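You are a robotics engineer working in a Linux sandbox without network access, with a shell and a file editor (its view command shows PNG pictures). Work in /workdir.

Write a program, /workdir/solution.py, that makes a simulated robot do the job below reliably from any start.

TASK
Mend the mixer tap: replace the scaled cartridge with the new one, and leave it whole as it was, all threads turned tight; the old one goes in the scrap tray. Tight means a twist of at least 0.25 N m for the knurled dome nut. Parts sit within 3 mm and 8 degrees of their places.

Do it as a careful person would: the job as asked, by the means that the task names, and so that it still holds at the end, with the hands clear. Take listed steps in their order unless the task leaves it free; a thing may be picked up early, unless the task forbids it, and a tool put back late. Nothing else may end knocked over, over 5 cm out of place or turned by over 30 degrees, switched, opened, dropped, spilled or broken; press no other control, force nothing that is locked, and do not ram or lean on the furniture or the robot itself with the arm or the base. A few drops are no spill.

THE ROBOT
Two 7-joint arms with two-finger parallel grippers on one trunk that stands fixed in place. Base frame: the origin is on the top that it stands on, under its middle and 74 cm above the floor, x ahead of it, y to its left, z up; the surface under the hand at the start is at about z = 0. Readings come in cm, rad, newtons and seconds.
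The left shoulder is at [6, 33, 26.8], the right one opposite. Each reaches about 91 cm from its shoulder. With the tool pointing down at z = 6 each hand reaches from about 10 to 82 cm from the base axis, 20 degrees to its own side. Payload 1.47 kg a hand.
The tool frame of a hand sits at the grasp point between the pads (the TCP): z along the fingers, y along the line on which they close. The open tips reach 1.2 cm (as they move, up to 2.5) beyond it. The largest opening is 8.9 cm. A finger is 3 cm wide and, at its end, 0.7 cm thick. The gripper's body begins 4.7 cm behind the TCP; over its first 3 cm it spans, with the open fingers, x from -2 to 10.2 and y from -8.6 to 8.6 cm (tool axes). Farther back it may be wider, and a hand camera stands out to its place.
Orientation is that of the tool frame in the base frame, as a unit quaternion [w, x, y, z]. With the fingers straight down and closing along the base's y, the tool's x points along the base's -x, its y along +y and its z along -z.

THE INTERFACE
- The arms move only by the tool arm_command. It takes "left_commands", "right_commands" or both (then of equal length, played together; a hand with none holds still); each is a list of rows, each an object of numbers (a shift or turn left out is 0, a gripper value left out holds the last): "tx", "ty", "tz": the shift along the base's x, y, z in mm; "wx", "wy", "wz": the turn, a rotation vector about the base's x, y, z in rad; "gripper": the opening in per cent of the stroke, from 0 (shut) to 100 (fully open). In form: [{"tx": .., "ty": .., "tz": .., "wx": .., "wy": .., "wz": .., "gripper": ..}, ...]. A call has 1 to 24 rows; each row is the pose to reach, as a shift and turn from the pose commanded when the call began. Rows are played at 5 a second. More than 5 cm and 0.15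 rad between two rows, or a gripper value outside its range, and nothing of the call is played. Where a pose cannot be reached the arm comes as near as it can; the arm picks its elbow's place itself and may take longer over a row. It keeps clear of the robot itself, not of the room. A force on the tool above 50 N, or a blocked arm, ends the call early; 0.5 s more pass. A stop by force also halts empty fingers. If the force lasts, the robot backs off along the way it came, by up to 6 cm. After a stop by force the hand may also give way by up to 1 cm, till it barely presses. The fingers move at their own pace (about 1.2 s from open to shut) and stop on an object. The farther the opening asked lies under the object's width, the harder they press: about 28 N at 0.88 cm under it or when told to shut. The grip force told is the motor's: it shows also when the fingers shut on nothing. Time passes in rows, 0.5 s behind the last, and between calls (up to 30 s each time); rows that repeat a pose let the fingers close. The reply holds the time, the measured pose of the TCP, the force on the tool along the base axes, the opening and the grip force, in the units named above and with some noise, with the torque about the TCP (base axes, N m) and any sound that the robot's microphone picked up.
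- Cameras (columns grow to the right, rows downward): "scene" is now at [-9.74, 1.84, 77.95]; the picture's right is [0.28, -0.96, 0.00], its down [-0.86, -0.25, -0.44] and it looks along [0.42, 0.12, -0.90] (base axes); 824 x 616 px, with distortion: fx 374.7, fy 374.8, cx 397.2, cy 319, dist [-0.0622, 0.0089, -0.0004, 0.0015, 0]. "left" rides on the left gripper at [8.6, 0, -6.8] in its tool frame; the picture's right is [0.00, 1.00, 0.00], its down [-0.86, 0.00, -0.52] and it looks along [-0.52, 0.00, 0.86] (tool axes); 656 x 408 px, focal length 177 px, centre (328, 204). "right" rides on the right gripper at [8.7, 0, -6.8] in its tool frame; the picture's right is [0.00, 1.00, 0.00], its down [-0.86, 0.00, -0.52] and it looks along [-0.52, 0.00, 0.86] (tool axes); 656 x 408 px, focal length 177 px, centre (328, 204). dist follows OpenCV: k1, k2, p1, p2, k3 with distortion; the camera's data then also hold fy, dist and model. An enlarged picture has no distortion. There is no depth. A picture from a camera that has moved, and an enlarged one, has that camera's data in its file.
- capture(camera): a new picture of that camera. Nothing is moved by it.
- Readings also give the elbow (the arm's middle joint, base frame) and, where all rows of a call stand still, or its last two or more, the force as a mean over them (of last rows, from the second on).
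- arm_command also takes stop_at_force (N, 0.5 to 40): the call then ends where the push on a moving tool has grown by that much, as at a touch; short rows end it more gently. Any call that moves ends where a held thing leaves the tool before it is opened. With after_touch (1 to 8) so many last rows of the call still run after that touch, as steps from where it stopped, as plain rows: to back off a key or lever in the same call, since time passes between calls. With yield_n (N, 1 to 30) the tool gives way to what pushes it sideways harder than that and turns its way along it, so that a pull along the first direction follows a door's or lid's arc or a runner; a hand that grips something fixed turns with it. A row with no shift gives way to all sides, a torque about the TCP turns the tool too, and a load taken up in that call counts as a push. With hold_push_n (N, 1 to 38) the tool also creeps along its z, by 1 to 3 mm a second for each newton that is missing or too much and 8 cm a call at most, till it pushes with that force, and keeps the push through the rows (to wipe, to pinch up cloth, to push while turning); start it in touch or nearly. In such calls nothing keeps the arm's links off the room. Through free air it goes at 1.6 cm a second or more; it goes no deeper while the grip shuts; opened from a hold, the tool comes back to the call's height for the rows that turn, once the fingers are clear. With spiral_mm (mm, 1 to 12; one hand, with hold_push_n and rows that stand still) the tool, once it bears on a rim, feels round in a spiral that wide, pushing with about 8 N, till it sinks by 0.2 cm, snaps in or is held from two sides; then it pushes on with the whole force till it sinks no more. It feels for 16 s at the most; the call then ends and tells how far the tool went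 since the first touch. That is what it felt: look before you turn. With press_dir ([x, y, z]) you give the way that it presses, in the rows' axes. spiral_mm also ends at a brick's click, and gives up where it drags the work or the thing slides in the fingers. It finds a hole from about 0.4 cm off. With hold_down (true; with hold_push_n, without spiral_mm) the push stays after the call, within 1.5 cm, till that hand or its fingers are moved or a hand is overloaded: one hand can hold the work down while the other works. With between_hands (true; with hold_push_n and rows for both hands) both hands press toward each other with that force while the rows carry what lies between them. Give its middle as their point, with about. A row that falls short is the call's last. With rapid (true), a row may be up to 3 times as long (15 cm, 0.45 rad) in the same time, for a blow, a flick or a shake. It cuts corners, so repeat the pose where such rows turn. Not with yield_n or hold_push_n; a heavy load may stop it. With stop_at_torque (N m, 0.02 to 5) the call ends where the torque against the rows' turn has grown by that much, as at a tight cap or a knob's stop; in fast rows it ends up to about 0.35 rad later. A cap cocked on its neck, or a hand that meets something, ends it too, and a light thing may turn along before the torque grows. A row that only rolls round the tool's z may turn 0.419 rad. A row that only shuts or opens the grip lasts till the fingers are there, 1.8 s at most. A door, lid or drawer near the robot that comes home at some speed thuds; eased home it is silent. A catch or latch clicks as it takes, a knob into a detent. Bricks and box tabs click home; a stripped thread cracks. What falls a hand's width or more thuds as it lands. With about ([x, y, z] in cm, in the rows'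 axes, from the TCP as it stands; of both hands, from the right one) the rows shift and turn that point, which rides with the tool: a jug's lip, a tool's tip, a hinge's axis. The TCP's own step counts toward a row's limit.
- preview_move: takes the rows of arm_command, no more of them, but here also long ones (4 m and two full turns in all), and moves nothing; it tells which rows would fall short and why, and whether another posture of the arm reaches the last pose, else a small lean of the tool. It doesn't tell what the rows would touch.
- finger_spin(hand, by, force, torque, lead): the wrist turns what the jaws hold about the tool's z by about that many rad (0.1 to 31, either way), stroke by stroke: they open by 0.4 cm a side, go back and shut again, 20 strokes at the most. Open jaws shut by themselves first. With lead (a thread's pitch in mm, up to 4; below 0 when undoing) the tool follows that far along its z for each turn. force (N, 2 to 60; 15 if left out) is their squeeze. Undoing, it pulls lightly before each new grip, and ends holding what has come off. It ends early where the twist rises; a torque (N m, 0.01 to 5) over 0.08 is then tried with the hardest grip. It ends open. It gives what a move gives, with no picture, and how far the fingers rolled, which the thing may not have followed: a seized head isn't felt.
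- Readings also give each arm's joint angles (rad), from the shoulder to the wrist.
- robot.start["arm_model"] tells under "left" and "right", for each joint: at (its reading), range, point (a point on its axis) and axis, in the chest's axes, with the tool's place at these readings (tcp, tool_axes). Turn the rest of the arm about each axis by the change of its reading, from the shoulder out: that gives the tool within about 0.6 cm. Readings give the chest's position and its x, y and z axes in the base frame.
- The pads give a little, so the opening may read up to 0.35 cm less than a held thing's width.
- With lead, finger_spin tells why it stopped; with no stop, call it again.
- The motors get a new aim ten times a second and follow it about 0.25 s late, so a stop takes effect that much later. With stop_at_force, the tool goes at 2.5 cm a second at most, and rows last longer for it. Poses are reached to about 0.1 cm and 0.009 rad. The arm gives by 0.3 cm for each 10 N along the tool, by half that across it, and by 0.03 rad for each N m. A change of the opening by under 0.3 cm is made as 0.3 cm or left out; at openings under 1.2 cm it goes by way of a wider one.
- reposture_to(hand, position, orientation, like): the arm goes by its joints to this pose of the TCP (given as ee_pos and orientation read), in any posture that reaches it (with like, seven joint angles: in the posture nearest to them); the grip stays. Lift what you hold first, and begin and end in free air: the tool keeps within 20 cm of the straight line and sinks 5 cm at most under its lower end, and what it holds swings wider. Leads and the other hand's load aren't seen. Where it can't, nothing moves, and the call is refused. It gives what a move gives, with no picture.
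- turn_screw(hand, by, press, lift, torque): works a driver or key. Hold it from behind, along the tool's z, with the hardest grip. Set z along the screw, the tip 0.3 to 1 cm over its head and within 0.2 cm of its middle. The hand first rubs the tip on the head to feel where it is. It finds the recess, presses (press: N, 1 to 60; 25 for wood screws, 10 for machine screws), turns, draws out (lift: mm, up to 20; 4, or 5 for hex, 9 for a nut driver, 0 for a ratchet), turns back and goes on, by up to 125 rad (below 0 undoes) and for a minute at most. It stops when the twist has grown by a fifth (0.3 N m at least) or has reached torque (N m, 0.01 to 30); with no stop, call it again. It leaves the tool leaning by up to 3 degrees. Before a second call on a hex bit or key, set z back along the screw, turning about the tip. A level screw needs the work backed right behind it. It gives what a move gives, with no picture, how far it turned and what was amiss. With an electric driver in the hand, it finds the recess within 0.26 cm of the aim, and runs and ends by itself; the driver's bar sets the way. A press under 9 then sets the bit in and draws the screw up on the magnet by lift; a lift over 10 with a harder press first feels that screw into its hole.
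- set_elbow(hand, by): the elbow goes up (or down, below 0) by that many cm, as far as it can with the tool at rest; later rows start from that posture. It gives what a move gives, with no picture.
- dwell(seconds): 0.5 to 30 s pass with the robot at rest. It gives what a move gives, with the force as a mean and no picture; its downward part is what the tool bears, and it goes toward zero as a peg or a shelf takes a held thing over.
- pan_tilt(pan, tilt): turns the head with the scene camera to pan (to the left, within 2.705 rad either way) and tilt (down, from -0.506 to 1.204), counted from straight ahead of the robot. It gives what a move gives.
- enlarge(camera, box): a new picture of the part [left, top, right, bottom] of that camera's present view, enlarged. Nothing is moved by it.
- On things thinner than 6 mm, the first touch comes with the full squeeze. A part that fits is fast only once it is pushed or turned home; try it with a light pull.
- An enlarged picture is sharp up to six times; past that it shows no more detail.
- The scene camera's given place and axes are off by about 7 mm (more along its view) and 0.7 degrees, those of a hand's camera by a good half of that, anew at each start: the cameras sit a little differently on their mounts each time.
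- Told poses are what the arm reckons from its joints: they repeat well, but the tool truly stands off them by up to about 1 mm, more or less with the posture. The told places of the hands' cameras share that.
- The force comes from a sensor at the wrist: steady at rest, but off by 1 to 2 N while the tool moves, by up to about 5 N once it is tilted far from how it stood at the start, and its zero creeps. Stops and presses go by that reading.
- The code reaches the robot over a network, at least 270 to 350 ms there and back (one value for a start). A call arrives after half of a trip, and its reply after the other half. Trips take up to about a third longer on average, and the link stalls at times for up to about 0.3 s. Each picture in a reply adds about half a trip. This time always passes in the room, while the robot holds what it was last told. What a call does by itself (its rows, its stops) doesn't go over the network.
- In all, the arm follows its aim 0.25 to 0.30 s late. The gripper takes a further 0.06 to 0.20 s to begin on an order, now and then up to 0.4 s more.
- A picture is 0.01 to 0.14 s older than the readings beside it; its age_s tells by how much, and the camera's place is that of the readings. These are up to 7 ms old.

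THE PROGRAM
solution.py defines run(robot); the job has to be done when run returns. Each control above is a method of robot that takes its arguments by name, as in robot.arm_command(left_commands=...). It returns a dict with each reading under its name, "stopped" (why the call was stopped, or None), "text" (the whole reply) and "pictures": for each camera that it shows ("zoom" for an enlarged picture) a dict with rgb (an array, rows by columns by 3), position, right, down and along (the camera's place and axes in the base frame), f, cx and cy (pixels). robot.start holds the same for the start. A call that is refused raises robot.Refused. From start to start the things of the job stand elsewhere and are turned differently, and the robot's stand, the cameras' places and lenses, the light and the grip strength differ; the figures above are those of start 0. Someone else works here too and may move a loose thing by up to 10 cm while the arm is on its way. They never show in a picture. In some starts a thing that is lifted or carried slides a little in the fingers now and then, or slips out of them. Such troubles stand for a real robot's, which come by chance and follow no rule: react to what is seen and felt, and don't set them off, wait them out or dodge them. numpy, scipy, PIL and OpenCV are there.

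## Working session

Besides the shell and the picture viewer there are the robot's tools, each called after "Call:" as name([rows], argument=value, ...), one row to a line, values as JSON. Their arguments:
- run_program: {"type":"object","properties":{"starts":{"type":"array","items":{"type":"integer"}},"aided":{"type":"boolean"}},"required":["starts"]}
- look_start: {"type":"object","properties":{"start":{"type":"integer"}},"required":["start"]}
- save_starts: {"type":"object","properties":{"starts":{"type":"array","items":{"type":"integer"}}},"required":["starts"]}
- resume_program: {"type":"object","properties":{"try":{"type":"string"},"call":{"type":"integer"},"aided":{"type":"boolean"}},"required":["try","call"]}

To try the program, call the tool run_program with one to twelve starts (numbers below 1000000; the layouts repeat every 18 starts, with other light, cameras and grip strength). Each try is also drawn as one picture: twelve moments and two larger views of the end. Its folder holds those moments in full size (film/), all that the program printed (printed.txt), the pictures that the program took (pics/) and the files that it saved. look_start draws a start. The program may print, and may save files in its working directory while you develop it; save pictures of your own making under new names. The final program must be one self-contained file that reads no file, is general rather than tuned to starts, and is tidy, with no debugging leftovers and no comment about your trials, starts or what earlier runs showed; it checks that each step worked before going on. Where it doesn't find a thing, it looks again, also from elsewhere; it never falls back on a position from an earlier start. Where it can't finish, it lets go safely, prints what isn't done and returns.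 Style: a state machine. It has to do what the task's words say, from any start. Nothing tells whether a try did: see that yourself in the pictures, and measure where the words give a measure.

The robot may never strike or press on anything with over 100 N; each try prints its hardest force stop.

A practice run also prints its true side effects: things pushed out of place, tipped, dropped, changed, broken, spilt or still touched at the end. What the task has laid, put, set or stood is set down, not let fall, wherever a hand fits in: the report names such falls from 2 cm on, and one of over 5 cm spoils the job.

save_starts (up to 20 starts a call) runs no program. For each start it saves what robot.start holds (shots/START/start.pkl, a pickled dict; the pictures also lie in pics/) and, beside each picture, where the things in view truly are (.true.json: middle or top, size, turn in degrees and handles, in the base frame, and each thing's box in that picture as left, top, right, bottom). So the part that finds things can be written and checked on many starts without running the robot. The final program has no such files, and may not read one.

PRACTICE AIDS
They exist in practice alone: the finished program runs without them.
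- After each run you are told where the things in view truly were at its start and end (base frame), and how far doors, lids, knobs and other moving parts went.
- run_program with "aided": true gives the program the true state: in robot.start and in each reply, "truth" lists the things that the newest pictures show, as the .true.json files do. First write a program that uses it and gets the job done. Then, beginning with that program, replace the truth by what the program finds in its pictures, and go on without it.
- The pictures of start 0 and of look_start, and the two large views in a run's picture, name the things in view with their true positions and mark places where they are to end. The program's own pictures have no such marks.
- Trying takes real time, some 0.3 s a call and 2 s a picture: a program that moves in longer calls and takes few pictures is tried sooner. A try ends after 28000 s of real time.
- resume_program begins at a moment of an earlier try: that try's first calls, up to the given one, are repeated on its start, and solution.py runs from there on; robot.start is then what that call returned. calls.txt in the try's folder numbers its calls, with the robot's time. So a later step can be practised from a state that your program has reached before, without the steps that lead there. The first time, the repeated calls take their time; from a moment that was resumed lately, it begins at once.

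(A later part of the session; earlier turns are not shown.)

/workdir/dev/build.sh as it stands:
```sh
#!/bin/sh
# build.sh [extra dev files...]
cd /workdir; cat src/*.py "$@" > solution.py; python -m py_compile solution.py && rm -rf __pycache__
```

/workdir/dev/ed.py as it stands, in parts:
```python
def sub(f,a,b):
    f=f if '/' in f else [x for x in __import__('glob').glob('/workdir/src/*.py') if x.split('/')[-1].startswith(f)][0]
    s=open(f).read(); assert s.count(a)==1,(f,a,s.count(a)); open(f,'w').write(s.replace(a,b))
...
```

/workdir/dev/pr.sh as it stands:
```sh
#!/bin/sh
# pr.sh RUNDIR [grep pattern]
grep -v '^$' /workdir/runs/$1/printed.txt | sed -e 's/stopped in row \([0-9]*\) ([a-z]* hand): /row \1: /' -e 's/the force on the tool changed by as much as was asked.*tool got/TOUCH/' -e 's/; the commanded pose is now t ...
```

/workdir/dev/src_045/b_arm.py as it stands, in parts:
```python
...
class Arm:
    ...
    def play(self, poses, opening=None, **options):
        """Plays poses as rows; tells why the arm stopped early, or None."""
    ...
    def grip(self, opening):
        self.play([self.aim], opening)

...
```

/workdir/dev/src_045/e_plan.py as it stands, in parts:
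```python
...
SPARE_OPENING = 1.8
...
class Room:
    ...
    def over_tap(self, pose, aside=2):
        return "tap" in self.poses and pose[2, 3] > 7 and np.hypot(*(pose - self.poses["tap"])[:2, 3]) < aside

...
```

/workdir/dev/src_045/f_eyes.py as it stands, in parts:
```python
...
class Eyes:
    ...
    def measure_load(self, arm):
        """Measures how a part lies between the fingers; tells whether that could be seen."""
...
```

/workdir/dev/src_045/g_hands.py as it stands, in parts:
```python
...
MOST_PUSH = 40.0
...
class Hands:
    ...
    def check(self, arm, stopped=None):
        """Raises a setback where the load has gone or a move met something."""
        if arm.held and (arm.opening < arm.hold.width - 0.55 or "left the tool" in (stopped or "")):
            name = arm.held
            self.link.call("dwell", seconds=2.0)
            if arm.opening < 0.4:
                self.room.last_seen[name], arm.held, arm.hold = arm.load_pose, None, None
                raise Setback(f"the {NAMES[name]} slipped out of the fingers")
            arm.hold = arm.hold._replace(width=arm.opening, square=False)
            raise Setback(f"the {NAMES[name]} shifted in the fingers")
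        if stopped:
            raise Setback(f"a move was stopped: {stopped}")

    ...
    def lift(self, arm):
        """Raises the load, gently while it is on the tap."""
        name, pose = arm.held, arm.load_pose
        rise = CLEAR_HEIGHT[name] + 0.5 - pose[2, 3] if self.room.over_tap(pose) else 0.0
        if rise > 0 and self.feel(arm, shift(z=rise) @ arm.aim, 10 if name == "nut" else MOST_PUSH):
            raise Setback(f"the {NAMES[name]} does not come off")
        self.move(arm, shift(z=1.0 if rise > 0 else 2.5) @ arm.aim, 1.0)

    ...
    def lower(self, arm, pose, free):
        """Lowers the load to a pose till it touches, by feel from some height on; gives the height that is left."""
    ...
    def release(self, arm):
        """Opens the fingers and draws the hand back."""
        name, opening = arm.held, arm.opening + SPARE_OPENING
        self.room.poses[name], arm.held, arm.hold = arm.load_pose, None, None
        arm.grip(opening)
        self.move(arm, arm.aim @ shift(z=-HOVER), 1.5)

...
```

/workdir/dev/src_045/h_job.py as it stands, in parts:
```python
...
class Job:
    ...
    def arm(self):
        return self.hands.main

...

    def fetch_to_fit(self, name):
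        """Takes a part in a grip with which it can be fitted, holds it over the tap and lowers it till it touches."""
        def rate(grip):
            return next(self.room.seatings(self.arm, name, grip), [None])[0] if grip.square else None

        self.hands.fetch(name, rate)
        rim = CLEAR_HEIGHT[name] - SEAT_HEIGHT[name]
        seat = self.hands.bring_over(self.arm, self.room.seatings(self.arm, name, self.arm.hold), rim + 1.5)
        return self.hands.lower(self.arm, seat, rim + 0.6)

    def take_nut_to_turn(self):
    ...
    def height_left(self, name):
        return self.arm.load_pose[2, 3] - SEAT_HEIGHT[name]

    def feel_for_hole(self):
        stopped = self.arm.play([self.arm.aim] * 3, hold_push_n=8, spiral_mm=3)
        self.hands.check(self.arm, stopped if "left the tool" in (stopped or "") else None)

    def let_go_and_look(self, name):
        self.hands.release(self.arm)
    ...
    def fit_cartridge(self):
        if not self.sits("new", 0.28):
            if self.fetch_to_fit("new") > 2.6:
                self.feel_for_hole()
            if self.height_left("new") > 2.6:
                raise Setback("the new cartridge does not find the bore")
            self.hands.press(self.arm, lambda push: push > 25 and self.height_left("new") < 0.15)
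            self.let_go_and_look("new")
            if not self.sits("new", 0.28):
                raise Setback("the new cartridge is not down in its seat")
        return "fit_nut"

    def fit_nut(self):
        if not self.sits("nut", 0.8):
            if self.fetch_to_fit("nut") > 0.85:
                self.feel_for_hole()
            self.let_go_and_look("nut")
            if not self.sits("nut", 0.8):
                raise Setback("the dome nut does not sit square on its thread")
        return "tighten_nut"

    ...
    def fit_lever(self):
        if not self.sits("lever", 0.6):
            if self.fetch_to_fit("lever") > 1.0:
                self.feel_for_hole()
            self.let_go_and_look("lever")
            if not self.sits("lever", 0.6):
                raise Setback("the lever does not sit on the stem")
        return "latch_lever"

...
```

```bash
cd /workdir/dev; python - <<'E'
from ed import *
sub('g_hands.py','''            if arm.opening < 0.4:
                self.room.last_seen[name], arm.held, arm.hold = arm.load_pose, None, None
                raise''','''            on_stem = name in ("nut", "lever") and self.room.over_tap(arm.pose) and arm.opening < 1.6
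            if arm.opening < 0.4 or on_stem:
                self.room.last_seen[name], arm.held, arm.hold = arm.load_pose, None, None
                arm.grip(arm.opening + SPARE_OPENING)
                raise''')
sub('g_hands.py','''10 if name == "nut" else MOST_PUSH):
''','''10 if name == "nut" else MOST_PUSH):
            self.release(arm)
''')
sub('h_job.py','''    def fetch_to_fit(self, name):
        """Takes a part in a grip with which it can be fitted, holds it over the tap and lowers it till it touches."""''','''    def fetch_to_fit(self, name, slack):
        """Takes a part and lowers it on the tap; feels round for the hole if it stops more than some slack high."""''')
sub('h_job.py','''        return self.hands.lower(self.arm, seat, rim + 0.6)
''','''        if self.hands.lower(self.arm, seat, rim + 0.6) > slack:
            self.eyes.measure_load(self.arm)
        if self.height_left(name) > slack:
            stopped = self.arm.play([self.arm.aim] * 3, hold_push_n=8, spiral_mm=3)
            self.hands.check(self.arm, stopped if "left the tool" in (stopped or "") else None)
''')
sub('h_job.py','''    def feel_for_hole(self):
        stopped = self.arm.play([self.arm.aim] * 3, hold_push_n=8, spiral_mm=3)
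        self.hands.check(self.arm, stopped if "left the tool" in (stopped or "") else None)

''','')
sub('h_job.py','''            if self.fetch_to_fit("new") > 2.6:
                self.feel_for_hole()
''','''            self.fetch_to_fit("new", 2.6)
''')
sub('h_job.py','''            if self.fetch_to_fit("nut") > 0.85:
                self.feel_for_hole()
''','''            self.fetch_to_fit("nut", 0.85)
''')
sub('h_job.py','''            if self.fetch_to_fit("lever") > 1.0:
                self.feel_for_hole()
''','''            self.fetch_to_fit("lever", 1.0)
''')
E
cat ed.py; sed -n 1,428p ../src/d_vision.py | grep -n "def best_fit" -A22
```

```text
def sub(f,a,b):
    f=f if '/' in f else [x for x in __import__('glob').glob('/workdir/src/*.py') if x.split('/')[-1].startswith(f)][0]
    s=open(f).read(); assert s.count(a)==1,(f,a,s.count(a)); open(f,'w').write(s.replace(a,b))
def between(f,a,b,new):
    f=f if '/' in f else [x for x in __import__('glob').glob('/workdir/src/*.py') if x.split('/')[-1].startswith(f)][0]
    s=open(f).read(); assert s.count(a)==1,(f,a,s.count(a)); i=s.index(a); j=s.index(b,i+len(a)) if b else len(s); open(f,'w').write(s[:i]+new+s[j:])
191:def best_fit(shape, view, starts, spreads, hidden, merit, frame=None):
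192-    """The best fit from some starts with the first spread, or with a wider one where that is clearly better."""
193-    best = max((Fit(shape, view, start, spreads[0], hidden, frame) for start in starts), key=merit)
194-    for spread in spreads[1:]:
195-        freer = Fit(shape, view, best.pose, spread, hidden, frame)
196-        if merit(freer) > merit(best) + 0.06:
197-            best = freer
198-    return best
199-
200-
201-class Search:
202-    """Tries a shape at many places and turns in one view, by its colours and edges."""
203-
204-    def __init__(self, view, shape, hidden):
205-        self.view, self.shape = view, shape
206-        columns, rows = np.meshgrid(*(np.arange(1.5, size, 4) for size in view.size))
207-        covered = hidden(view, view.on_level(np.c_[columns.ravel(), rows.ravel()], 1.5)).reshape(rows.shape)
208-        self.open = cv2.resize(1 - covered.astype(np.float32), tuple(view.size))
209-        self.open[[0, -1]] = self.open[:, [0, -1]] = 0
210-        self.colours = {colour: share * self.open for colour, share in view.colours.items()}
211-        angles = np.arange(DIRECTIONS) * np.pi / DIRECTIONS
212-        self.edges = np.float32([contrast(view.gradients, normal) for normal in np.c_[np.cos(angles), np.sin(angles)]])
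213-
```

```bash
cd /workdir; dev/build.sh; cd dev; (python fake.py 0 5 > /tmp/fa.txt 2>&1 &) ; python fake.py 13 16 2>&1 | tail -3 | cut -c1-200; sleep 3; tail -3 /tmp/fa.txt | cut -c1-200; cd ..; dev/build.sh dev/hooks.py
```

```text
   220 puts lever at [26.9 15.6 12.4] tilt 180 0
The tap is mended.
16 right idle [28.51 46.   38.  ] [ 0.85 -1.11 -0.6 ] gap 4.1 sim 238s cpu 15s {'short': 0, 'swivel': 0.53, 'moves': 121, 'rep': 18, 'shots': 8, 'puts': 7, 'range1 5.0': -0.1, 'range-1 5.0': -0.1} ['T
   219 puts lever at [18.  25.  12.4] tilt 180 0
The tap is mended.
0 right idle [18.99 55.51 38.  ] [ 0.32 -1.11 -0.6 ] gap 6.0 sim 236s cpu 22s {'short': 0, 'swivel': 0.61, 'moves': 122, 'rep': 11, 'shots': 8, 'puts': 7, 'range1 1.4': -1.6, 'range-1 1.4': -1.6} ['Th
```

Call:
run_program(starts=[304,7,8,17,5,10,338,339,340,341,342,343], aided=true)

```text
start 304: the program ran to its end; ended at 644 s after 367 calls; force stops 0; side effects: none; picture: runs/047_start304/film.png
truly, at the start (base frame, cm): new cartridge middle [3.1, 14.3, 3.3], turned 132.0 degrees; knurled dome nut middle [26.9, 15.6, 10.9], turned -45.0 degrees; tap lever middle [24.4, 13.1, 14.1], turned -45.0 degrees; scrap top [12.5, -4.6, 0.4], turned -130.0 degrees; leaflet middle [52.8, 0.1, 13.3], turned -150.0 degrees
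truly, at the end (base frame, cm): new cartridge middle [26.9, 15.6, 11.0], turned 135.0 degrees; knurled dome nut middle [26.9, 15.6, 10.9], turned 60.0 degrees; tap lever middle [24.4, 13.2, 14.1], turned -46.0 degrees; scaled cartridge middle [12.6, -4.7, 3.7], turned -103.0 degrees; scrap top [12.5, -4.6, 0.4], turned -130.0 degrees; scrap tray middle [12.5, -4.6, 1.5], turned -130.0 degrees
                                                                                                                                                                                                                                                                                                                                                                                                                                                                                                                                                                                                                                                                                                                                                                                                                                                                                                                                                                                                                                                                                                                                                                                                                                                                                                                                                                                                                                                                                                                                                                                                                                                                                                                                                                                                                                                                                                                                                                                                                                                                                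                                                                                                                                                                                                                                                                                                                                                                                                                       .
SUMMARY S:undoing the dome nut: the dome nut slipped out of the fingers. |  0.43 N m. | OK

start 7: the program ran to its end; ended at 570 s after 316 calls; force stops 0; side effects: none; picture: runs/047_start7/film.png
truly, at the start (base frame, cm): new cartridge middle [18.0, 14.4, 3.3], turned 73.0 degrees; knurled dome nut middle [33.9, 22.6, 10.9], turned -45.0 degrees; tap lever middle [31.5, 20.2, 14.1], turned -45.0 degrees; scrap top [23.7, -0.5, 0.4], turned 160.0 degrees; scrap tray middle [23.7, -0.5, 1.5], turned 160.0 degrees; leaflet middle [56.4, 12.6, 13.3], turned -118.0 degrees
truly, at the end (base frame, cm): knurled dome nut middle [33.9, 22.6, 10.9], turned -50.0 degrees; tap lever middle [31.5, 20.2, 14.1], turned -45.0 degrees; scaled cartridge middle [23.9, -0.4, 3.7], turned -152.0 degrees; scrap top [23.7, -0.5, 0.4], turned 160.0 degrees; scrap tray middle [23.7, -0.5, 1.5], turned 160.0 degrees; leaflet middle [56.4, 12.6, 13.3], turned -118.0 degrees
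                                                                                                                                                                                                                                                                                                                                                                                                                                                                                                                                                                                                                                                                                                                                                                                                                                                                                                                                                                                                                                                                                                                                                                                                                                                                                                                                                                                                                                                                                                                                                                                                                                                                                                                                                                                                                                                                                                                                                                                                                                                                                                                                                                                                                                                                                                                                                                                                                                                                                                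                                                                          .
SUMMARY  0.42 N m. | OK

start 8: the program ran to its end; ended at 666 s after 363 calls; force stops 0; side effects: none; picture: runs/047_start8/film.png
truly, at the start (base frame, cm): new cartridge middle [23.6, 12.4, 3.3], turned -132.0 degrees; knurled dome nut middle [33.9, 22.6, 10.9], turned -45.0 degrees; tap lever middle [31.5, 20.2, 14.1], turned -45.0 degrees; scrap top [25.1, -2.2, 0.4], turned -51.0 degrees; leaflet middle [60.5, 14.3, 13.3], turned -116.0 degrees; scrap tray middle [25.1, -2.2, 1.5], turned -51.0 degrees
truly, at the end (base frame, cm): new cartridge middle [34.0, 22.6, 11.0], turned -45.0 degrees; knurled dome nut middle [33.9, 22.6, 10.9], turned -77.0 degrees; tap lever middle [31.5, 20.2, 14.1], turned -45.0 degrees; scaled cartridge middle [24.6, -1.8, 3.7], turned -153.0 degrees; scrap top [25.1, -2.2, 0.4], turned -51.0 degrees; scrap tray middle [25.1, -2.2, 1.5], turned -51.0 degrees; leaflet middle [60.5, 14.3, 13.3], turned -116.0 degrees
                                                                                                                                                                                                                                                                                                                                                                                                                                                                                                                                                                                                                                                                                                                                                                                                                                                                                                                                                                                                                                                                                                                                                                                                                                                                                                                                                               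                                                                                                                                                                                                                                                                                                                                                                                                                                                                                                                                                                                                                                                                                                                                                                                                                                                                                                                                                                                                                                                                                                                                     .
SUMMARY S:setting the dome nut on: the dome nut slipped out of the fingers. |  0.42 N m. | OK

start 17: the program ran to its end; ended at 816 s after 439 calls; force stops 0; side effects: none; picture: runs/047_start17/film.png
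truly, at the start (base frame, cm): new cartridge middle [22.4, -5.2, 3.3], turned -21.0 degrees; knurled dome nut middle [18.0, 10.0, 10.9], turned 0.0 degrees; tap lever middle [18.0, 6.5, 14.1], turned 0.0 degrees; scrap top [23.5, -18.8, 0.4], turned -57.0 degrees; leaflet middle [49.2, 2.0, 13.3], turned -94.0 degrees; scrap tray middle [23.5, -18.8, 1.5], turned -57.0 degrees
truly, at the end (base frame, cm): new cartridge middle [18.0, 9.9, 11.0], turned 0.0 degrees; knurled dome nut middle [18.0, 10.0, 10.9], turned -1.0 degrees; tap lever middle [18.0, 6.5, 14.1], turned 0.0 degrees; scaled cartridge middle [23.7, -19.0, 3.7], turned 19.0 degrees; scrap top [23.5, -18.8, 0.4], turned -57.0 degrees; scrap tray middle [23.5, -18.8, 1.5], turned -57.0 degrees; leaflet middle [49.3, 2.0, 13.3], turned -94.0 degrees
                                                                                                                                                                                                                                                                                                                                                                                                                                                                                                                                                                                                                                                                                                                                                                                                                                                                                                                                                                                                                                                                                                                                                                                                                                                                                                                                                                                                                                                                                                                                                                                                                            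                                                                                                                                                                                                                                                                                                                                                                                                                                                                                                                                                                                                                                                                                                                                                                                                                                                                              .
SUMMARY  0.53 N m. | S:setting the lever on: the lever slipped out of the fingers. | OK

start 5: the program ran to its end; ended at 691 s after 368 calls; force stops 0; side effects: none; picture: runs/047_start5/film.png
truly, at the start (base frame, cm): new cartridge middle [29.5, -32.1, 3.3], turned -7.0 degrees; knurled dome nut middle [23.0, -15.0, 10.9], turned 0.0 degrees; tap lever middle [23.0, -18.5, 14.1], turned 0.0 degrees; scrap top [17.2, -47.9, 0.4], turned -92.0 degrees; leaflet middle [50.8, -11.6, 13.3], turned -102.0 degrees; scrap tray middle [17.2, -47.9, 1.5], turned -92.0 degrees
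truly, at the end (base frame, cm): new cartridge middle [23.0, -15.0, 11.0], turned 0.0 degrees; knurled dome nut middle [23.0, -15.0, 10.9], turned -76.0 degrees; tap lever middle [23.0, -18.5, 14.1], turned 0.0 degrees; scaled cartridge middle [17.5, -47.6, 3.7], turned -142.0 degrees; scrap top [17.2, -47.9, 0.4], turned -92.0 degrees; scrap tray middle [17.2, -47.9, 1.5], turned -92.0 degrees
                                                                                                                                                                                                                                                                                                                                                                                                                                                                                                                                                                                                                                                                                                                                                                                                                                                                                                                                                                                                                                                                                                                                                                                                                                                                                                                                                                                                                                                                                                                                                                                                                                                                                                                                                                                                                                                                                                                                                                                                                                                                               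                                                                                                                                                                                                                                                                                                                                                                                              .
SUMMARY S:putting the scaled cartridge in the tray: the scaled cartridge slipped out of the finger |  0.42 N m. | OK

start 10: the program ran to its end; ended at 638 s after 354 calls; force stops 0; side effects: none; picture: runs/047_start10/film.png
truly, at the start (base frame, cm): new cartridge middle [11.0, 1.0, 3.3], turned -133.0 degrees; knurled dome nut middle [18.0, 10.0, 10.9], turned 0.0 degrees; tap lever middle [18.0, 6.5, 14.1], turned 0.0 degrees; scrap top [24.3, -12.0, 0.4], turned -140.0 degrees; leaflet middle [51.4, 10.8, 13.3], turned -100.0 degrees; scrap tray middle [24.3, -12.0, 1.5], turned -140.0 degrees
truly, at the end (base frame, cm): knurled dome nut middle [18.0, 10.0, 10.9], turned -71.0 degrees; tap lever middle [18.0, 6.5, 14.1], turned 0.0 degrees; scaled cartridge middle [24.9, -11.7, 3.7], turned -42.0 degrees; scrap top [24.3, -12.0, 0.4], turned -140.0 degrees; scrap tray middle [24.3, -12.0, 1.5], turned -140.0 degrees; leaflet middle [51.4, 10.8, 13.3], turned -100.0 degrees
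                                                                                                                                                                                                                                                                                                                                                                                                                                                                                                                                                                                                                                                                                                                                                                                                                                                                                                                                                                                                                                                                                                                                                                                                                                                                                                                                                                                                                                                                                                                                                                                                                                                                                                                                                                                                                                                                                                                                                                                                                                                                                                                                                                                                                                                                                                                                                                                                                                                                                             .
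SUMMARY S:fitting the new cartridge: the new cartridge slipped out of the fingers. |  0.42 N m. | OK

start 338: the program ran to its end; ended at 1093 s after 544 calls; force stops 0; side effects: mx lever on the floor; picture: runs/047_start338/film.png
truly, at the start (base frame, cm): new cartridge middle [18.5, -40.4, 3.3], turned 101.0 degrees; knurled dome nut middle [26.9, -15.5, 10.9], turned 45.0 degrees; tap lever middle [29.3, -18.0, 14.1], turned 45.0 degrees; scrap top [44.7, -34.5, 0.4], turned -51.0 degrees; scrap tray middle [44.7, -34.5, 1.5], turned -51.0 degrees; leaflet middle [49.5, -8.0, 13.3], turned -38.0 degrees
truly, at the end (base frame, cm): new cartridge middle [18.5, -40.4, 3.3], turned 101.0 degrees; knurled dome nut middle [26.9, -15.5, 10.9], turned 45.0 degrees; tap lever middle [-13.7, -89.5, -72.3], turned -22.0 degrees; scaled cartridge middle [26.9, -15.5, 11.0], turned 45.0 degrees; scrap top [44.7, -34.5, 0.4], turned -51.0 degrees
                                                                                                                                                                                                                                                                                                                                                                                                                                                                                                                                                                                                                                                                                                                                                                                                                                                                                                                                                                                                                                                                                                                                                                                                                                                                                                                                                                                                                                                        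                                                                                                                                                                                                                                                                                                                                                                                                                                                                                                                                                                                                                                                                                                                                                                                                                                                                                                 .
SUMMARY S:taking the lever off: the lever slipped out of the fingers. | Giving up in taking the lever off: the lever is nowhere to be seen. | Not done: taking the lever off; undoing the dome nut; putting the scaled cartridge in the

start 339: the program ran to its end; ended at 644 s after 340 calls; force stops 0; side effects: none; picture: runs/047_start339/film.png
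truly, at the start (base frame, cm): new cartridge middle [13.2, 18.5, 3.3], turned -140.0 degrees; knurled dome nut middle [26.9, 22.6, 10.9], turned -45.0 degrees; tap lever middle [24.4, 20.2, 14.1], turned -45.0 degrees; scrap top [14.4, -8.0, 0.4], turned -151.0 degrees; leaflet middle [48.8, 11.6, 13.3], turned -126.0 degrees
truly, at the end (base frame, cm): knurled dome nut middle [26.9, 22.6, 10.9], turned -10.0 degrees; tap lever middle [24.4, 20.2, 14.1], turned -45.0 degrees; scaled cartridge middle [14.8, -8.1, 3.7], turned -80.0 degrees; scrap top [14.4, -8.0, 0.4], turned -151.0 degrees; scrap tray middle [14.4, -8.0, 1.5], turned -151.0 degrees; leaflet middle [48.8, 11.6, 13.3], turned -126.0 degrees
                                                                                                                                                                                                                                                                                                                                                                                                                                                                                                                                                                                                                                                                                                                                                                                                                                                                                                                                                                                                                                                                                                                                                                                                                                                                                                                                                                                                                                                                                                                                                                                                                                                                                                                                      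                                                                                                                                                                                                                                                                                                                                                                                                                                                                                                                                                                                                                                                                                                                                                                                                                                    .
SUMMARY  0.44 N m. | OK

start 340: the program ran to its end; ended at 588 s after 324 calls; force stops 0; side effects: none; picture: runs/047_start340/film.png
truly, at the start (base frame, cm): new cartridge middle [3.1, 14.3, 3.3], turned 132.0 degrees; knurled dome nut middle [26.9, 15.6, 10.9], turned -45.0 degrees; tap lever middle [24.4, 13.1, 14.1], turned -45.0 degrees; scrap top [12.5, -4.6, 0.4], turned -130.0 degrees; leaflet middle [52.8, 0.1, 13.3], turned -150.0 degrees; scrap tray middle [12.5, -4.6, 1.5], turned -130.0 degrees
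truly, at the end (base frame, cm): knurled dome nut middle [26.9, 15.6, 10.9], turned 58.0 degrees; tap lever middle [24.4, 13.1, 14.1], turned -45.0 degrees; scaled cartridge middle [12.5, -4.6, 3.7], turned -103.0 degrees; scrap top [12.5, -4.6, 0.4], turned -130.0 degrees; scrap tray middle [12.5, -4.6, 1.5], turned -130.0 degrees; leaflet middle [52.8, 0.1, 13.3], turned -150.0 degrees
                                                                                                                                                                                                                                                                                                                                                                                                                                                                                                                                                                                                                                                                                                                                                                                                                                                                                                                                                                                                                                                                                                                                                                                                                                                                                                                                                                                                                                                                                                                                                                                                                                                                                                                                                                                                                                                                                                                                                                                                                                                                                      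                                                                                                                                                                                                                                                                                                                                                                                                                                                                                    .
SUMMARY  0.45 N m. | OK

start 341: the program ran to its end; ended at 680 s after 397 calls; force stops 0; side effects: none; picture: runs/047_start341/film.png
truly, at the start (base frame, cm): new cartridge middle [22.4, -5.2, 3.3], turned -21.0 degrees; knurled dome nut middle [18.0, 10.0, 10.9], turned 0.0 degrees; tap lever middle [18.0, 6.5, 14.1], turned 0.0 degrees; scrap top [23.5, -18.8, 0.4], turned -57.0 degrees; leaflet middle [49.2, 2.0, 13.3], turned -94.0 degrees; scrap tray middle [23.5, -18.8, 1.5], turned -57.0 degrees
truly, at the end (base frame, cm): new cartridge middle [18.0, 9.9, 11.0], turned 0.0 degrees; knurled dome nut middle [18.0, 10.0, 10.9], turned -2.0 degrees; tap lever middle [18.0, 6.5, 14.1], turned 0.0 degrees; scaled cartridge middle [23.8, -19.0, 3.7], turned 19.0 degrees; scrap top [23.5, -18.8, 0.4], turned -57.0 degrees; scrap tray middle [23.5, -18.8, 1.5], turned -57.0 degrees; leaflet middle [49.2, 2.0, 13.3], turned -94.0 degrees
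                                                                                                                                                                                                                                                                                                                                                                                                                                                                                                                                                                                                                                                                                                                                                                                                                                                                                                                                                                                                                                                                                                                                                                                                                                                                                                                                                                                                                                                                                                                                                                                                                                                                                                                                                                                                                                                                                                                                                                                                                                                                                                                                                                                                                                                                                                                                                                                                                       .
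SUMMARY S:fitting the new cartridge: the new cartridge slipped out of the fingers. | S:setting the dome nut on: the dome nut slipped out of the fingers. |  0.65 N m. | OK

start 342: the program ran to its end; ended at 892 s after 519 calls; force stops 0; side effects: none; picture: runs/047_start342/film.png
truly, at the start (base frame, cm): new cartridge middle [13.0, 10.1, 3.3], turned 11.0 degrees; knurled dome nut middle [18.0, 25.0, 10.9], turned 0.0 degrees; tap lever middle [18.0, 21.5, 14.1], turned 0.0 degrees; scrap top [18.9, -10.4, 0.4], turned -65.0 degrees; leaflet middle [39.6, 37.4, 13.3], turned -75.0 degrees
truly, at the end (base frame, cm): new cartridge middle [18.0, 25.0, 11.0], turned 0.0 degrees; knurled dome nut middle [18.0, 25.0, 10.9], turned 5.0 degrees; tap lever middle [18.0, 21.5, 14.1], turned 0.0 degrees; scaled cartridge middle [19.1, -10.7, 3.7], turned 60.0 degrees; scrap top [18.9, -10.4, 0.4], turned -65.0 degrees; scrap tray middle [18.9, -10.4, 1.5], turned -65.0 degrees; leaflet middle [39.6, 37.4, 13.3], turned -75.0 degrees
                                                                                                                                                                                                                                                                                                                                                                                                                                                                                                                                                                                                                                                                                                                                                                                                                                                                                                                                                                                                                                                                                                                                                                                                                                                                                                                                                           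                                                                                                                                                                                                                                                                                                                                                                                                                                                                                                                                                                                                                                                                                                                                                                                                                                                                                                                                                                                                                                                                                                                                               .
SUMMARY  0.42 N m. | S:setting the lever on: the lever slipped out of the fingers. | OK

start 343: the program ran to its end; ended at 655 s after 356 calls; force stops 0; side effects: none; picture: runs/047_start343/film.png
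truly, at the start (base frame, cm): new cartridge middle [21.1, 26.3, 3.3], turned -143.0 degrees; knurled dome nut middle [33.9, 22.6, 10.9], turned -45.0 degrees; tap lever middle [31.5, 20.2, 14.1], turned -45.0 degrees; scrap top [20.8, 10.5, 0.4], turned -53.0 degrees; leaflet middle [52.7, 6.1, 13.3], turned -130.0 degrees; scrap tray middle [20.8, 10.5, 1.5], turned -53.0 degrees
truly, at the end (base frame, cm): knurled dome nut middle [33.9, 22.6, 10.9], turned -73.0 degrees; tap lever middle [31.5, 20.2, 14.1], turned -45.0 degrees; scaled cartridge middle [20.8, 10.2, 3.7], turned 153.0 degrees; scrap top [20.8, 10.5, 0.4], turned -53.0 degrees; scrap tray middle [20.8, 10.5, 1.5], turned -53.0 degrees; leaflet middle [52.7, 6.1, 13.3], turned -130.0 degrees
                                                                                                                                                                                                                                                                                                                                                                                                                                                                                                                                                                                                                                                                                                                                                                                                                                                                                                                                                                                                                                                                                                                                                                                                                                                                                                                                                                                                                                                                                                                                                                                                                                                                                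                                                                                                                                                                                                                                                                                                                                                                                                                                                                                                                                                                                                                                                                                                                                                                                                                                                                                          .
SUMMARY  0.42 N m. | OK
```

```bash
cd /workdir; dev/pr.sh 047_start338 | grep -v 'preview' | sed -n '/remove_lever/,$p' | head -24; cd dev; python slips.py 047 2>&1 | cut -c1-260
```

```text
[60 t82] == remove_lever cpu 21
[67 t100]  right took lever lean 0 roll -1.5 w 3.82 square True
[68 t103]     right stopped: None ['heard: pop'] p [26.87, -15.55, 17.39] F [-0.3, 0.4, -1.2] w 3.82
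[69 t104]   park lever stance 0
[71 t108]     right stopped: row 13: the held thing left the tool ['heard: thud'] p [30.63, -47.22, 19.93] F [0.0, 0.3, 0.2] w 2.12
[72 t111]     dwell right stopped: None ['heard: thud, thud'] p [30.63, -47.22, 19.93] F [0.0, 0.3, 0.2] w 0.0
Setback in taking the lever off: the lever slipped out of the fingers.
[73 t113] == take_stock cpu 21
[82 t127]   examine leaflet right merit 0.22 at [ 54.08 -11.21   0.01] yaw -38 tilt 0 | err [ 4.63 -3.22 -0.08] 0deg truetilt 0
[86 t127]   examine leaflet scene merit 0.84 at [49.71 -7.6  -0.29] yaw -39 tilt 1 | err [ 0.12  0.27 -0.42] -1deg truetilt 0
[86 t127]   seek leaflet merit 0.84
[87 t127]   examine lever right merit 0.10 at [ 5.51 58.46  1.86] yaw 27 tilt 90 | err [ 16.95 144.93  73.97] 49deg truetilt 0 BAD
[88 t127]   examine lever right merit 0.10 at [-2.85 44.21  1.91] yaw -129 tilt 90 | err [ 11.72 137.39  74.  ] -107deg truetilt 0 BAD
[89 t127]   examine lever right merit 0.08 at [ 5.34 58.31  1.85] yaw 27 tilt 90 | err [ 16.8  144.77  73.96] 49deg truetilt 0 BAD
[90 t127]   examine lever right merit 0.08 at [0.22 7.38 0.71] yaw -100 tilt 22 | err [10.2  97.56 74.  ] -78deg truetilt 0 BAD
[90 t127]   seek lever merit 0.10
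[100 t152]   examine lever left merit 0.28 at [-4.06 10.03  1.9 ] yaw -164 tilt 90 | err [  5.91 100.1   74.  ] -142deg truetilt 0 BAD
[101 t152]   examine lever left merit 0.20 at [-3.5  10.18  1.9 ] yaw -164 tilt 90 | err [  6.46 100.24  74.  ] -142deg truetilt 0 BAD
[102 t152]   examine lever left merit 0.07 at [-9.95 46.34  0.03] yaw 127 tilt 0 | err [  6.47 137.89  74.02] 149deg truetilt 0 BAD
[103 t152]   examine lever right merit 0.02 at [ 38.43 -12.6    0.01] yaw -122 tilt 0 | err [49.26 78.73 74.01] -100deg truetilt 0 BAD
[103 t152]   seek lever merit 0.28
[104 t152]   examine lever right merit 0.00 at [-9.18 10.78  0.71] yaw 112 tilt 22 | err [  8.04 101.67  74.  ] 134deg truetilt 0 BAD
[134 t236]   swarm lever n3 merit 0.00 at [-6.55  2.33 13.67] yaw -155 tilt 128 | err [ 7.29 88.21 84.57] -133deg truetilt 0 BAD
[135 t236]   examine lever right merit 0.00 at [-7.12 -0.35  0.  ] yaw 30 tilt 0 | err [ 8.29 86.21 74.  ] 52deg truetilt 0 BAD
047_start10 173 cartridge grip at [11.4  0.7  7. ] lost at [-0.1  0.   3.1] dt 3.6 tap [18.0, 10.0] -> [('new', (18.0, 10.0, 14.6), 0), ('new', (18.1, 10.0, 15.4), 0)]
047_start17 278 tap lever grip at [32.6 14.3  2.8] lost at [ 0.  -0.1 12.8] dt 3.6 tap [18.0, 10.0] -> [('tap', (37.5, 9.1, 1.3), 176)]
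047_start304 120 knurled dome nut grip at [26.9 15.6 12.8] lost at [-0.1 -0.   5.6] dt 13.5 tap [26.9, 15.6] -> [('knu', (23.9, -11.1, 8.7), 0), ('knu', (26.9, 15.6, 11.5), 0)]
047_start338 70 tap lever grip at [ 26.9 -15.6  15.2] lost at [  3.7 -31.7   4.8] dt 8.4 tap [26.9, -15.5] -> [('tap', (26.5, -71.2, -15.8), 38), ('tap', (-13.7, -89.5, -72.3), 0)]
047_start341 189 cartridge grip at [22.4 -5.2  6.9] lost at [0.  0.  2.7] dt 2.5 tap [18.0, 10.0] -> [('new', (22.4, -5.2, 5.8), 0), ('new', (18.0, 10.0, 16.9), 0)]
047_start341 257 knurled dome nut grip at [36.  35.   2.6] lost at [ -7.5 -18.1  17.1] dt 5.4 tap [18.0, 10.0] -> [('knu', (31.3, 21.2, 3.8), 0), ('knu', (31.3, 21.2, 1.3), 0)]
047_start342 442 tap lever grip at [33.4  3.7  2.7] lost at [0.  0.  3.8] dt 2.8 tap [18.0, 25.0] -> [('tap', (18.2, 21.6, 17.4), 2), ('tap', (18.2, 21.5, 20.3), 2)]
047_start5 140 cartridge grip at [ 23.  -14.6  14.7] lost at [  5.3 -16.9   5.7] dt 8.2 tap [23.0, -15.0] -> [('sca', (17.4, -47.6, 11.0), 0), ('sca', (29.4, -27.6, 3.3), 0)]
047_start8 215 knurled dome nut grip at [34.1 45.1  2.6] lost at [ 0.  -0.   3.2] dt 2.9 tap [33.9, 22.6] -> [('knu', (34.4, 45.1, 1.3), 0), ('knu', (33.9, 22.7, 18.4), 0)]
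```

View /workdir/runs/047_start338/film.png

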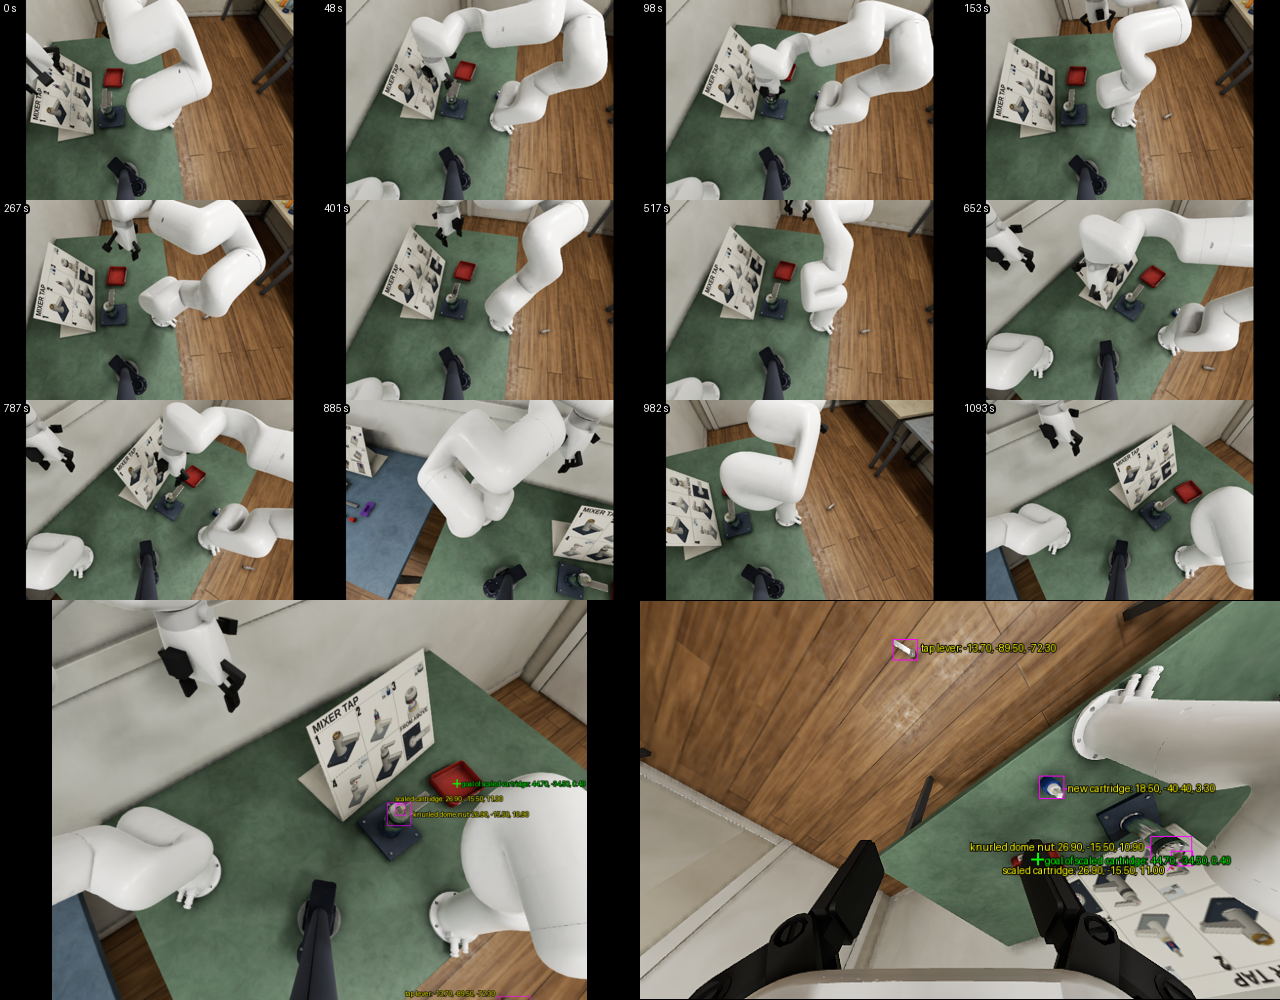

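```bash
cd /workdir; grep -n "^class Mat" -A48 src/d_vision.py; grep -n "^def straight" -A10 src/a_geom.py; sed -n 1,200p dev/fake.py
```

```text
389:class Mat:
390-    """A map of where the table's green mat has been seen."""
391-
392-    CELL, LOW, HIGH = 0.5, np.array([-20.0, -95.0]), np.array([100.0, 95.0])
393-
394-    def __init__(self):
395-        xs, ys = (np.arange(low, high, self.CELL) for low, high in zip(self.LOW, self.HIGH))
396-        self.points = grid(xs, ys, [0]).reshape(len(xs), len(ys), 3)
397-        self.seen = np.zeros(self.points.shape[:2], bool)
398-        self.depth = np.zeros(self.seen.shape)
399-        bearings = np.radians(np.arange(-45, 46, 15))
400-        self.ahead = np.c_[np.cos(bearings), np.sin(bearings), 0 * bearings]
401-        self.limits = np.zeros(len(bearings))
402-
403-    def add(self, view):
404-        pixels = view.project(self.points)
405-        green = (view.sample(view.colours["green"], pixels) > 0.9) & view.shows(pixels, 3)
406-        self.seen |= ndimage.binary_opening(green, iterations=4)
407-        labels, count = ndimage.label(self.seen)
408-        if count:
409-            table = labels == 1 + np.argmax(np.bincount(labels.ravel())[1:])
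410-            self.limits = (self.points[table] @ self.ahead.T).max(0)
411-            hull = cv2.convexHull(np.argwhere(table)[:, ::-1].astype(np.int32))
412-            inside = cv2.fillConvexPoly(np.zeros(table.shape, np.uint8), hull, 1)
413-            self.depth = ndimage.distance_transform_edt(np.pad(inside, 1))[1:-1, 1:-1] * self.CELL
414-
415-    def room_ahead(self, points):
416-        """How far points lie before a wall that may stand at the mat's far edge, with what juts out from it."""
417-        return (self.limits - points @ self.ahead.T).min(1) - 3.5
418-
419-    def margin(self, points):
420-        """How far points lie inside the mat's edge."""
421-        cells = np.round((points[..., :2] - self.LOW) / self.CELL).astype(int).clip(0, np.array(self.depth.shape) - 1)
422-        return self.depth[cells[..., 0], cells[..., 1]]
423-
424-    def places(self, step, centre=(0, 0), radius=np.inf):
425-        """Points on the mat, a step apart."""
426-        every = max(1, round(step / self.CELL))
427-        points = self.points[::every, ::every][self.depth[::every, ::every] > 0]
428-        return points[np.linalg.norm(points[:, :2] - np.asarray(centre)[:2], axis=1) < radius]
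95:def straight(start, goal, step=3.0):
96-    """Poses on the way from one pose to another, short enough for rows."""
97-    distance, angle = apart(start, goal)
98-    count = int(max(1, np.ceil(distance / step - 0.01), np.ceil(angle / 0.13)))
99-    return [blend(start, goal, (i + 1) / count) for i in range(count)]
100-
101-
102-def cheapest(options):
103-    """The choices of some (cost, choice) pairs in the order of their costs; a cost of None rules one out."""
104-    return [choice for _, choice in sorted((pair for pair in options if pair[0] is not None), key=lambda pair: pair[0])]
105-
# kinematic stand-in for the robot: checks planning and job logic offline (vision = truth)
import sys,time,copy,traceback; sys.path.insert(0,'/workdir/dev')
import vis; from vis import *
G=Job.run.__globals__
class Fake:
    class Refused(Exception): pass
    def __init__(s,n,verbose=False):
        s.start=shot(n); s.now={k:v for k,v in s.start.items()}; l=StillLink(s.start); s.model={a:Arm(l,a) for a in('left','right')}
        s.cmd={a:m.pose for a,m in s.model.items()}; s.t=0; s.calls=Counter(); s.verbose=verbose
        lay=layout(n); s.true={k:lay[k] for k in('tap','tray','new','leaflet') if k in lay}
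        if 'tray' not in s.true: s.true['tray']={4:standing(25,3,0,.3),9:standing(40,-45,0,.3),15:standing(20,0,0,.3)}[n%18]
        for k in('old','nut','lever'): s.true[k]=s.true['tap']@shift(z=SEAT_HEIGHT[k])
        s.true['whole']=s.true['tap']; s.mingap=99
    def reply(s,text='',stopped=None): return {**s.now,'t':s.t,'text':text,'stopped':stopped,'pictures':{}}
    def poses(s,side,rows):
        out=[]
        for r in rows:
            P=turn(r['wx'],r['wy'],r['wz'])@s.cmd[side]; P[:3,3]=s.cmd[side][:3,3]+np.array([r['tx'],r['ty'],r['tz']])/10; out.append(P)
        return out
    def set(s,side,P):
        s.cmd[side]=P; s.now[side+'_ee_pos']=list(P[:3,3]); s.now[side+'_orientation']=list(np.roll(Rotation.from_matrix(P[:3,:3]).as_quat(),1))
        j=s.model[side].posture(P)
        if j is not None: s.now[side+'_joint angles']=list(j)
    def arm_command(s,left_commands=None,right_commands=None,**o):
        side='left' if left_commands else 'right'; rows=left_commands or right_commands; ps=s.poses(side,rows); s.t+=.2*len(rows)+.8
        for a,b in zip([s.cmd[side]]+ps,ps):
            d,an=apart(a,b)
            if d>5 or an>(.419 if abs(a[2,2]-b[2,2])<1e-3 and d<.1 else .15): raise s.Refused(f'row too long {d:.1f} {an:.2f}')
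        j=np.array(s.now[side+'_joint angles']); m=s.model[side]
        for P in ps:
            for _ in range(3): j=m.nearer(j,P)[0]
            if hasattr(s,'room') and s.room.mat.limits.any(): s.mingap=min(s.mingap,s.room.link_gap(m,j))
            s.calls['swivel']=max(s.calls['swivel'],round(abs(j[2]),2))
        s.set(side,ps[-1]); s.now[side+'_joint angles']=list(j); s.calls['moves']+=1
        if 'gripper' in rows[-1]: s.now[side+'_grip_width']=rows[-1]['gripper']*STROKE/100 or s.width
        return s.reply()
    def preview_move(s,left_commands=None,right_commands=None):
        side='left' if left_commands else 'right'; ps=s.poses(side,left_commands or right_commands); s.t+=.3
        old=G['ROLL_LIMIT']; G['ROLL_LIMIT']=3.0; bad=[p for p in ps[::2]+ps[-1:] if apart(p,s.model[side].rest_tool)[0]>12 and s.model[side].posture(p) is None]; G['ROLL_LIMIT']=old
        if bad and s.verbose: print('      preview short',place_of(bad[0]))
        s.calls['short']+=bool(bad)
        return s.reply('fall short' if bad else 'ok')
    def reposture_to(s,hand,like,**k): s.t+=1; s.calls['rep']+=1; s.now[hand+'_joint angles']=like; return s.reply()
    def dwell(s,seconds): return s.reply()
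    def pan_tilt(s,**k): return s.reply()
def install(job,fake,events):
    room,eyes,hands=job.room,job.eyes,job.hands; true=fake.true; fake.room=room
    def sighting(name,guess):
        P=true[name]
        if guess is not None: P=min((P@turn(z=a) for a in ALIKE_TURNS.get(name,[0])),key=lambda e:apart(e,guess)[1])
        return Sighting(.9,P)
    eyes.wide=lambda c:View(fake.start['pictures'][c]); eyes.close_up=lambda *a:None
    eyes.examine=lambda n,c,g:sighting(n,g) if apart(true[n],g)[0]<4 else Sighting(0,g); eyes.seek=lambda n,g:sighting(n,g)
    eyes.shows_mat=lambda *a:True; eyes.measure_load=lambda a:True
    eyes.calibrate=lambda side,sh,shots:(eyes.calibrated.add(side),fake.calls.update(shots=len(shots)),true['tap'])[2]
    close_on=hands.close_on
    def close(arm,name,grip):
        fake.width=grip.width; close_on(arm,name,grip); fake.width=0
        if fake.verbose: print(f'   {fake.t:.0f} {arm.side} takes {name} at',place_of(true[name]),'tilt',round(np.degrees(tilt_of(true[name]))),'lean',round(np.degrees(lean_of(arm.pose))),'roll',round(arm.roll(arm.pose),1),'w',grip.width)
    hands.close_on=close
    def feel(arm,goal,force,step=.3):
        down=arm.held and goal[2,3]<arm.aim[2,3]-.5
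        arm.line(shift(z=1.0)@goal if down else goal,step); return bool(down) or force==3
    hands.feel=feel; hands.press=lambda arm,enough:job.link.sounds.append('heard: snap')
    def und(s): fake.calls[f'range{s.way} {s.last-s.first:.1f}']=round(s.arm.roll(s.axis),1); s.roll(s.last,.4); fake.width=5.25; s.grip_anew(); fake.width=0; return .5
    G['Strokes'].undo=G['Strokes'].tighten=und
    release=hands.release
    def rel(arm):
        n=arm.held; P=arm.load_pose
        if not room.over_tap(P):
            t=np.degrees(tilt_of(P)); m=carry(P,SHAPES[n].middle); z=room.ground([m],n)[0,2]
            if t<35: Q=turn(z=yaw_of(P))
            elif n=='lever': Q=min(TOPPLED[n],key=lambda r:apart(r,P)[1])
            else: Q=level_stance(n,P)
            P=shift(*m[:2],z)@SHAPES[n].grounded(Q@shift(*-np.zeros(3)))
        true[n]=P; release(arm); fake.calls['puts']+=1
        if fake.verbose: print(f'   {fake.t:.0f} puts {n} at',place_of(P),'tilt',round(np.degrees(tilt_of(arm.aim@inverse(np.eye(4))))),round(np.degrees(tilt_of(P))))
    hands.release=rel
    shove=hands.shove
    def shv(arm,name):
        r=shove(arm,name)
        if r:
            P=room.last_seen[name]; m=carry(P,SHAPES[name].middle); z=room.ground([m],name)[0,2]
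            true[name]=shift(*m[:2],z)@SHAPES[name].grounded(P); fake.calls['shoves']+=1
            if fake.verbose: print(f'   {fake.t:.0f} {arm.side} shoves {name} to',m,'lean',round(np.degrees(lean_of(arm.aim))))
        return r
    hands.shove=shv
    for state,f in events.items():
        def wrap(state=state,f=f,old=getattr(job,state),done=[]):
            if not done: done.append(1); f(job,fake)
            return old()
        setattr(job,state,wrap)
def play(n,events={},verbose=False):
    fake=Fake(n,verbose); fake.width=0; job=Job(fake); install(job,fake,events); t0=time.time(); out=[]
    G['print']=lambda *a:(out.append(' '.join(map(str,a))),verbose and print(*a))
    try: job.run()
    except Exception: out.append(traceback.format_exc()[-900:])
    print(n,job.arm.side,'idle',place_of(job.room.other(job.arm).pose),job.room.other(job.arm).reading('joint angles')[:3],f'gap {fake.mingap:.1f} sim {fake.t:.0f}s cpu {time.time()-t0:.0f}s',dict(fake.calls),out[:3],out[3:][-1:],flush=True)
    return job,fake
if __name__=='__main__':
    for n in map(int,sys.argv[1:]): play(n,verbose=len(sys.argv)<4)
```

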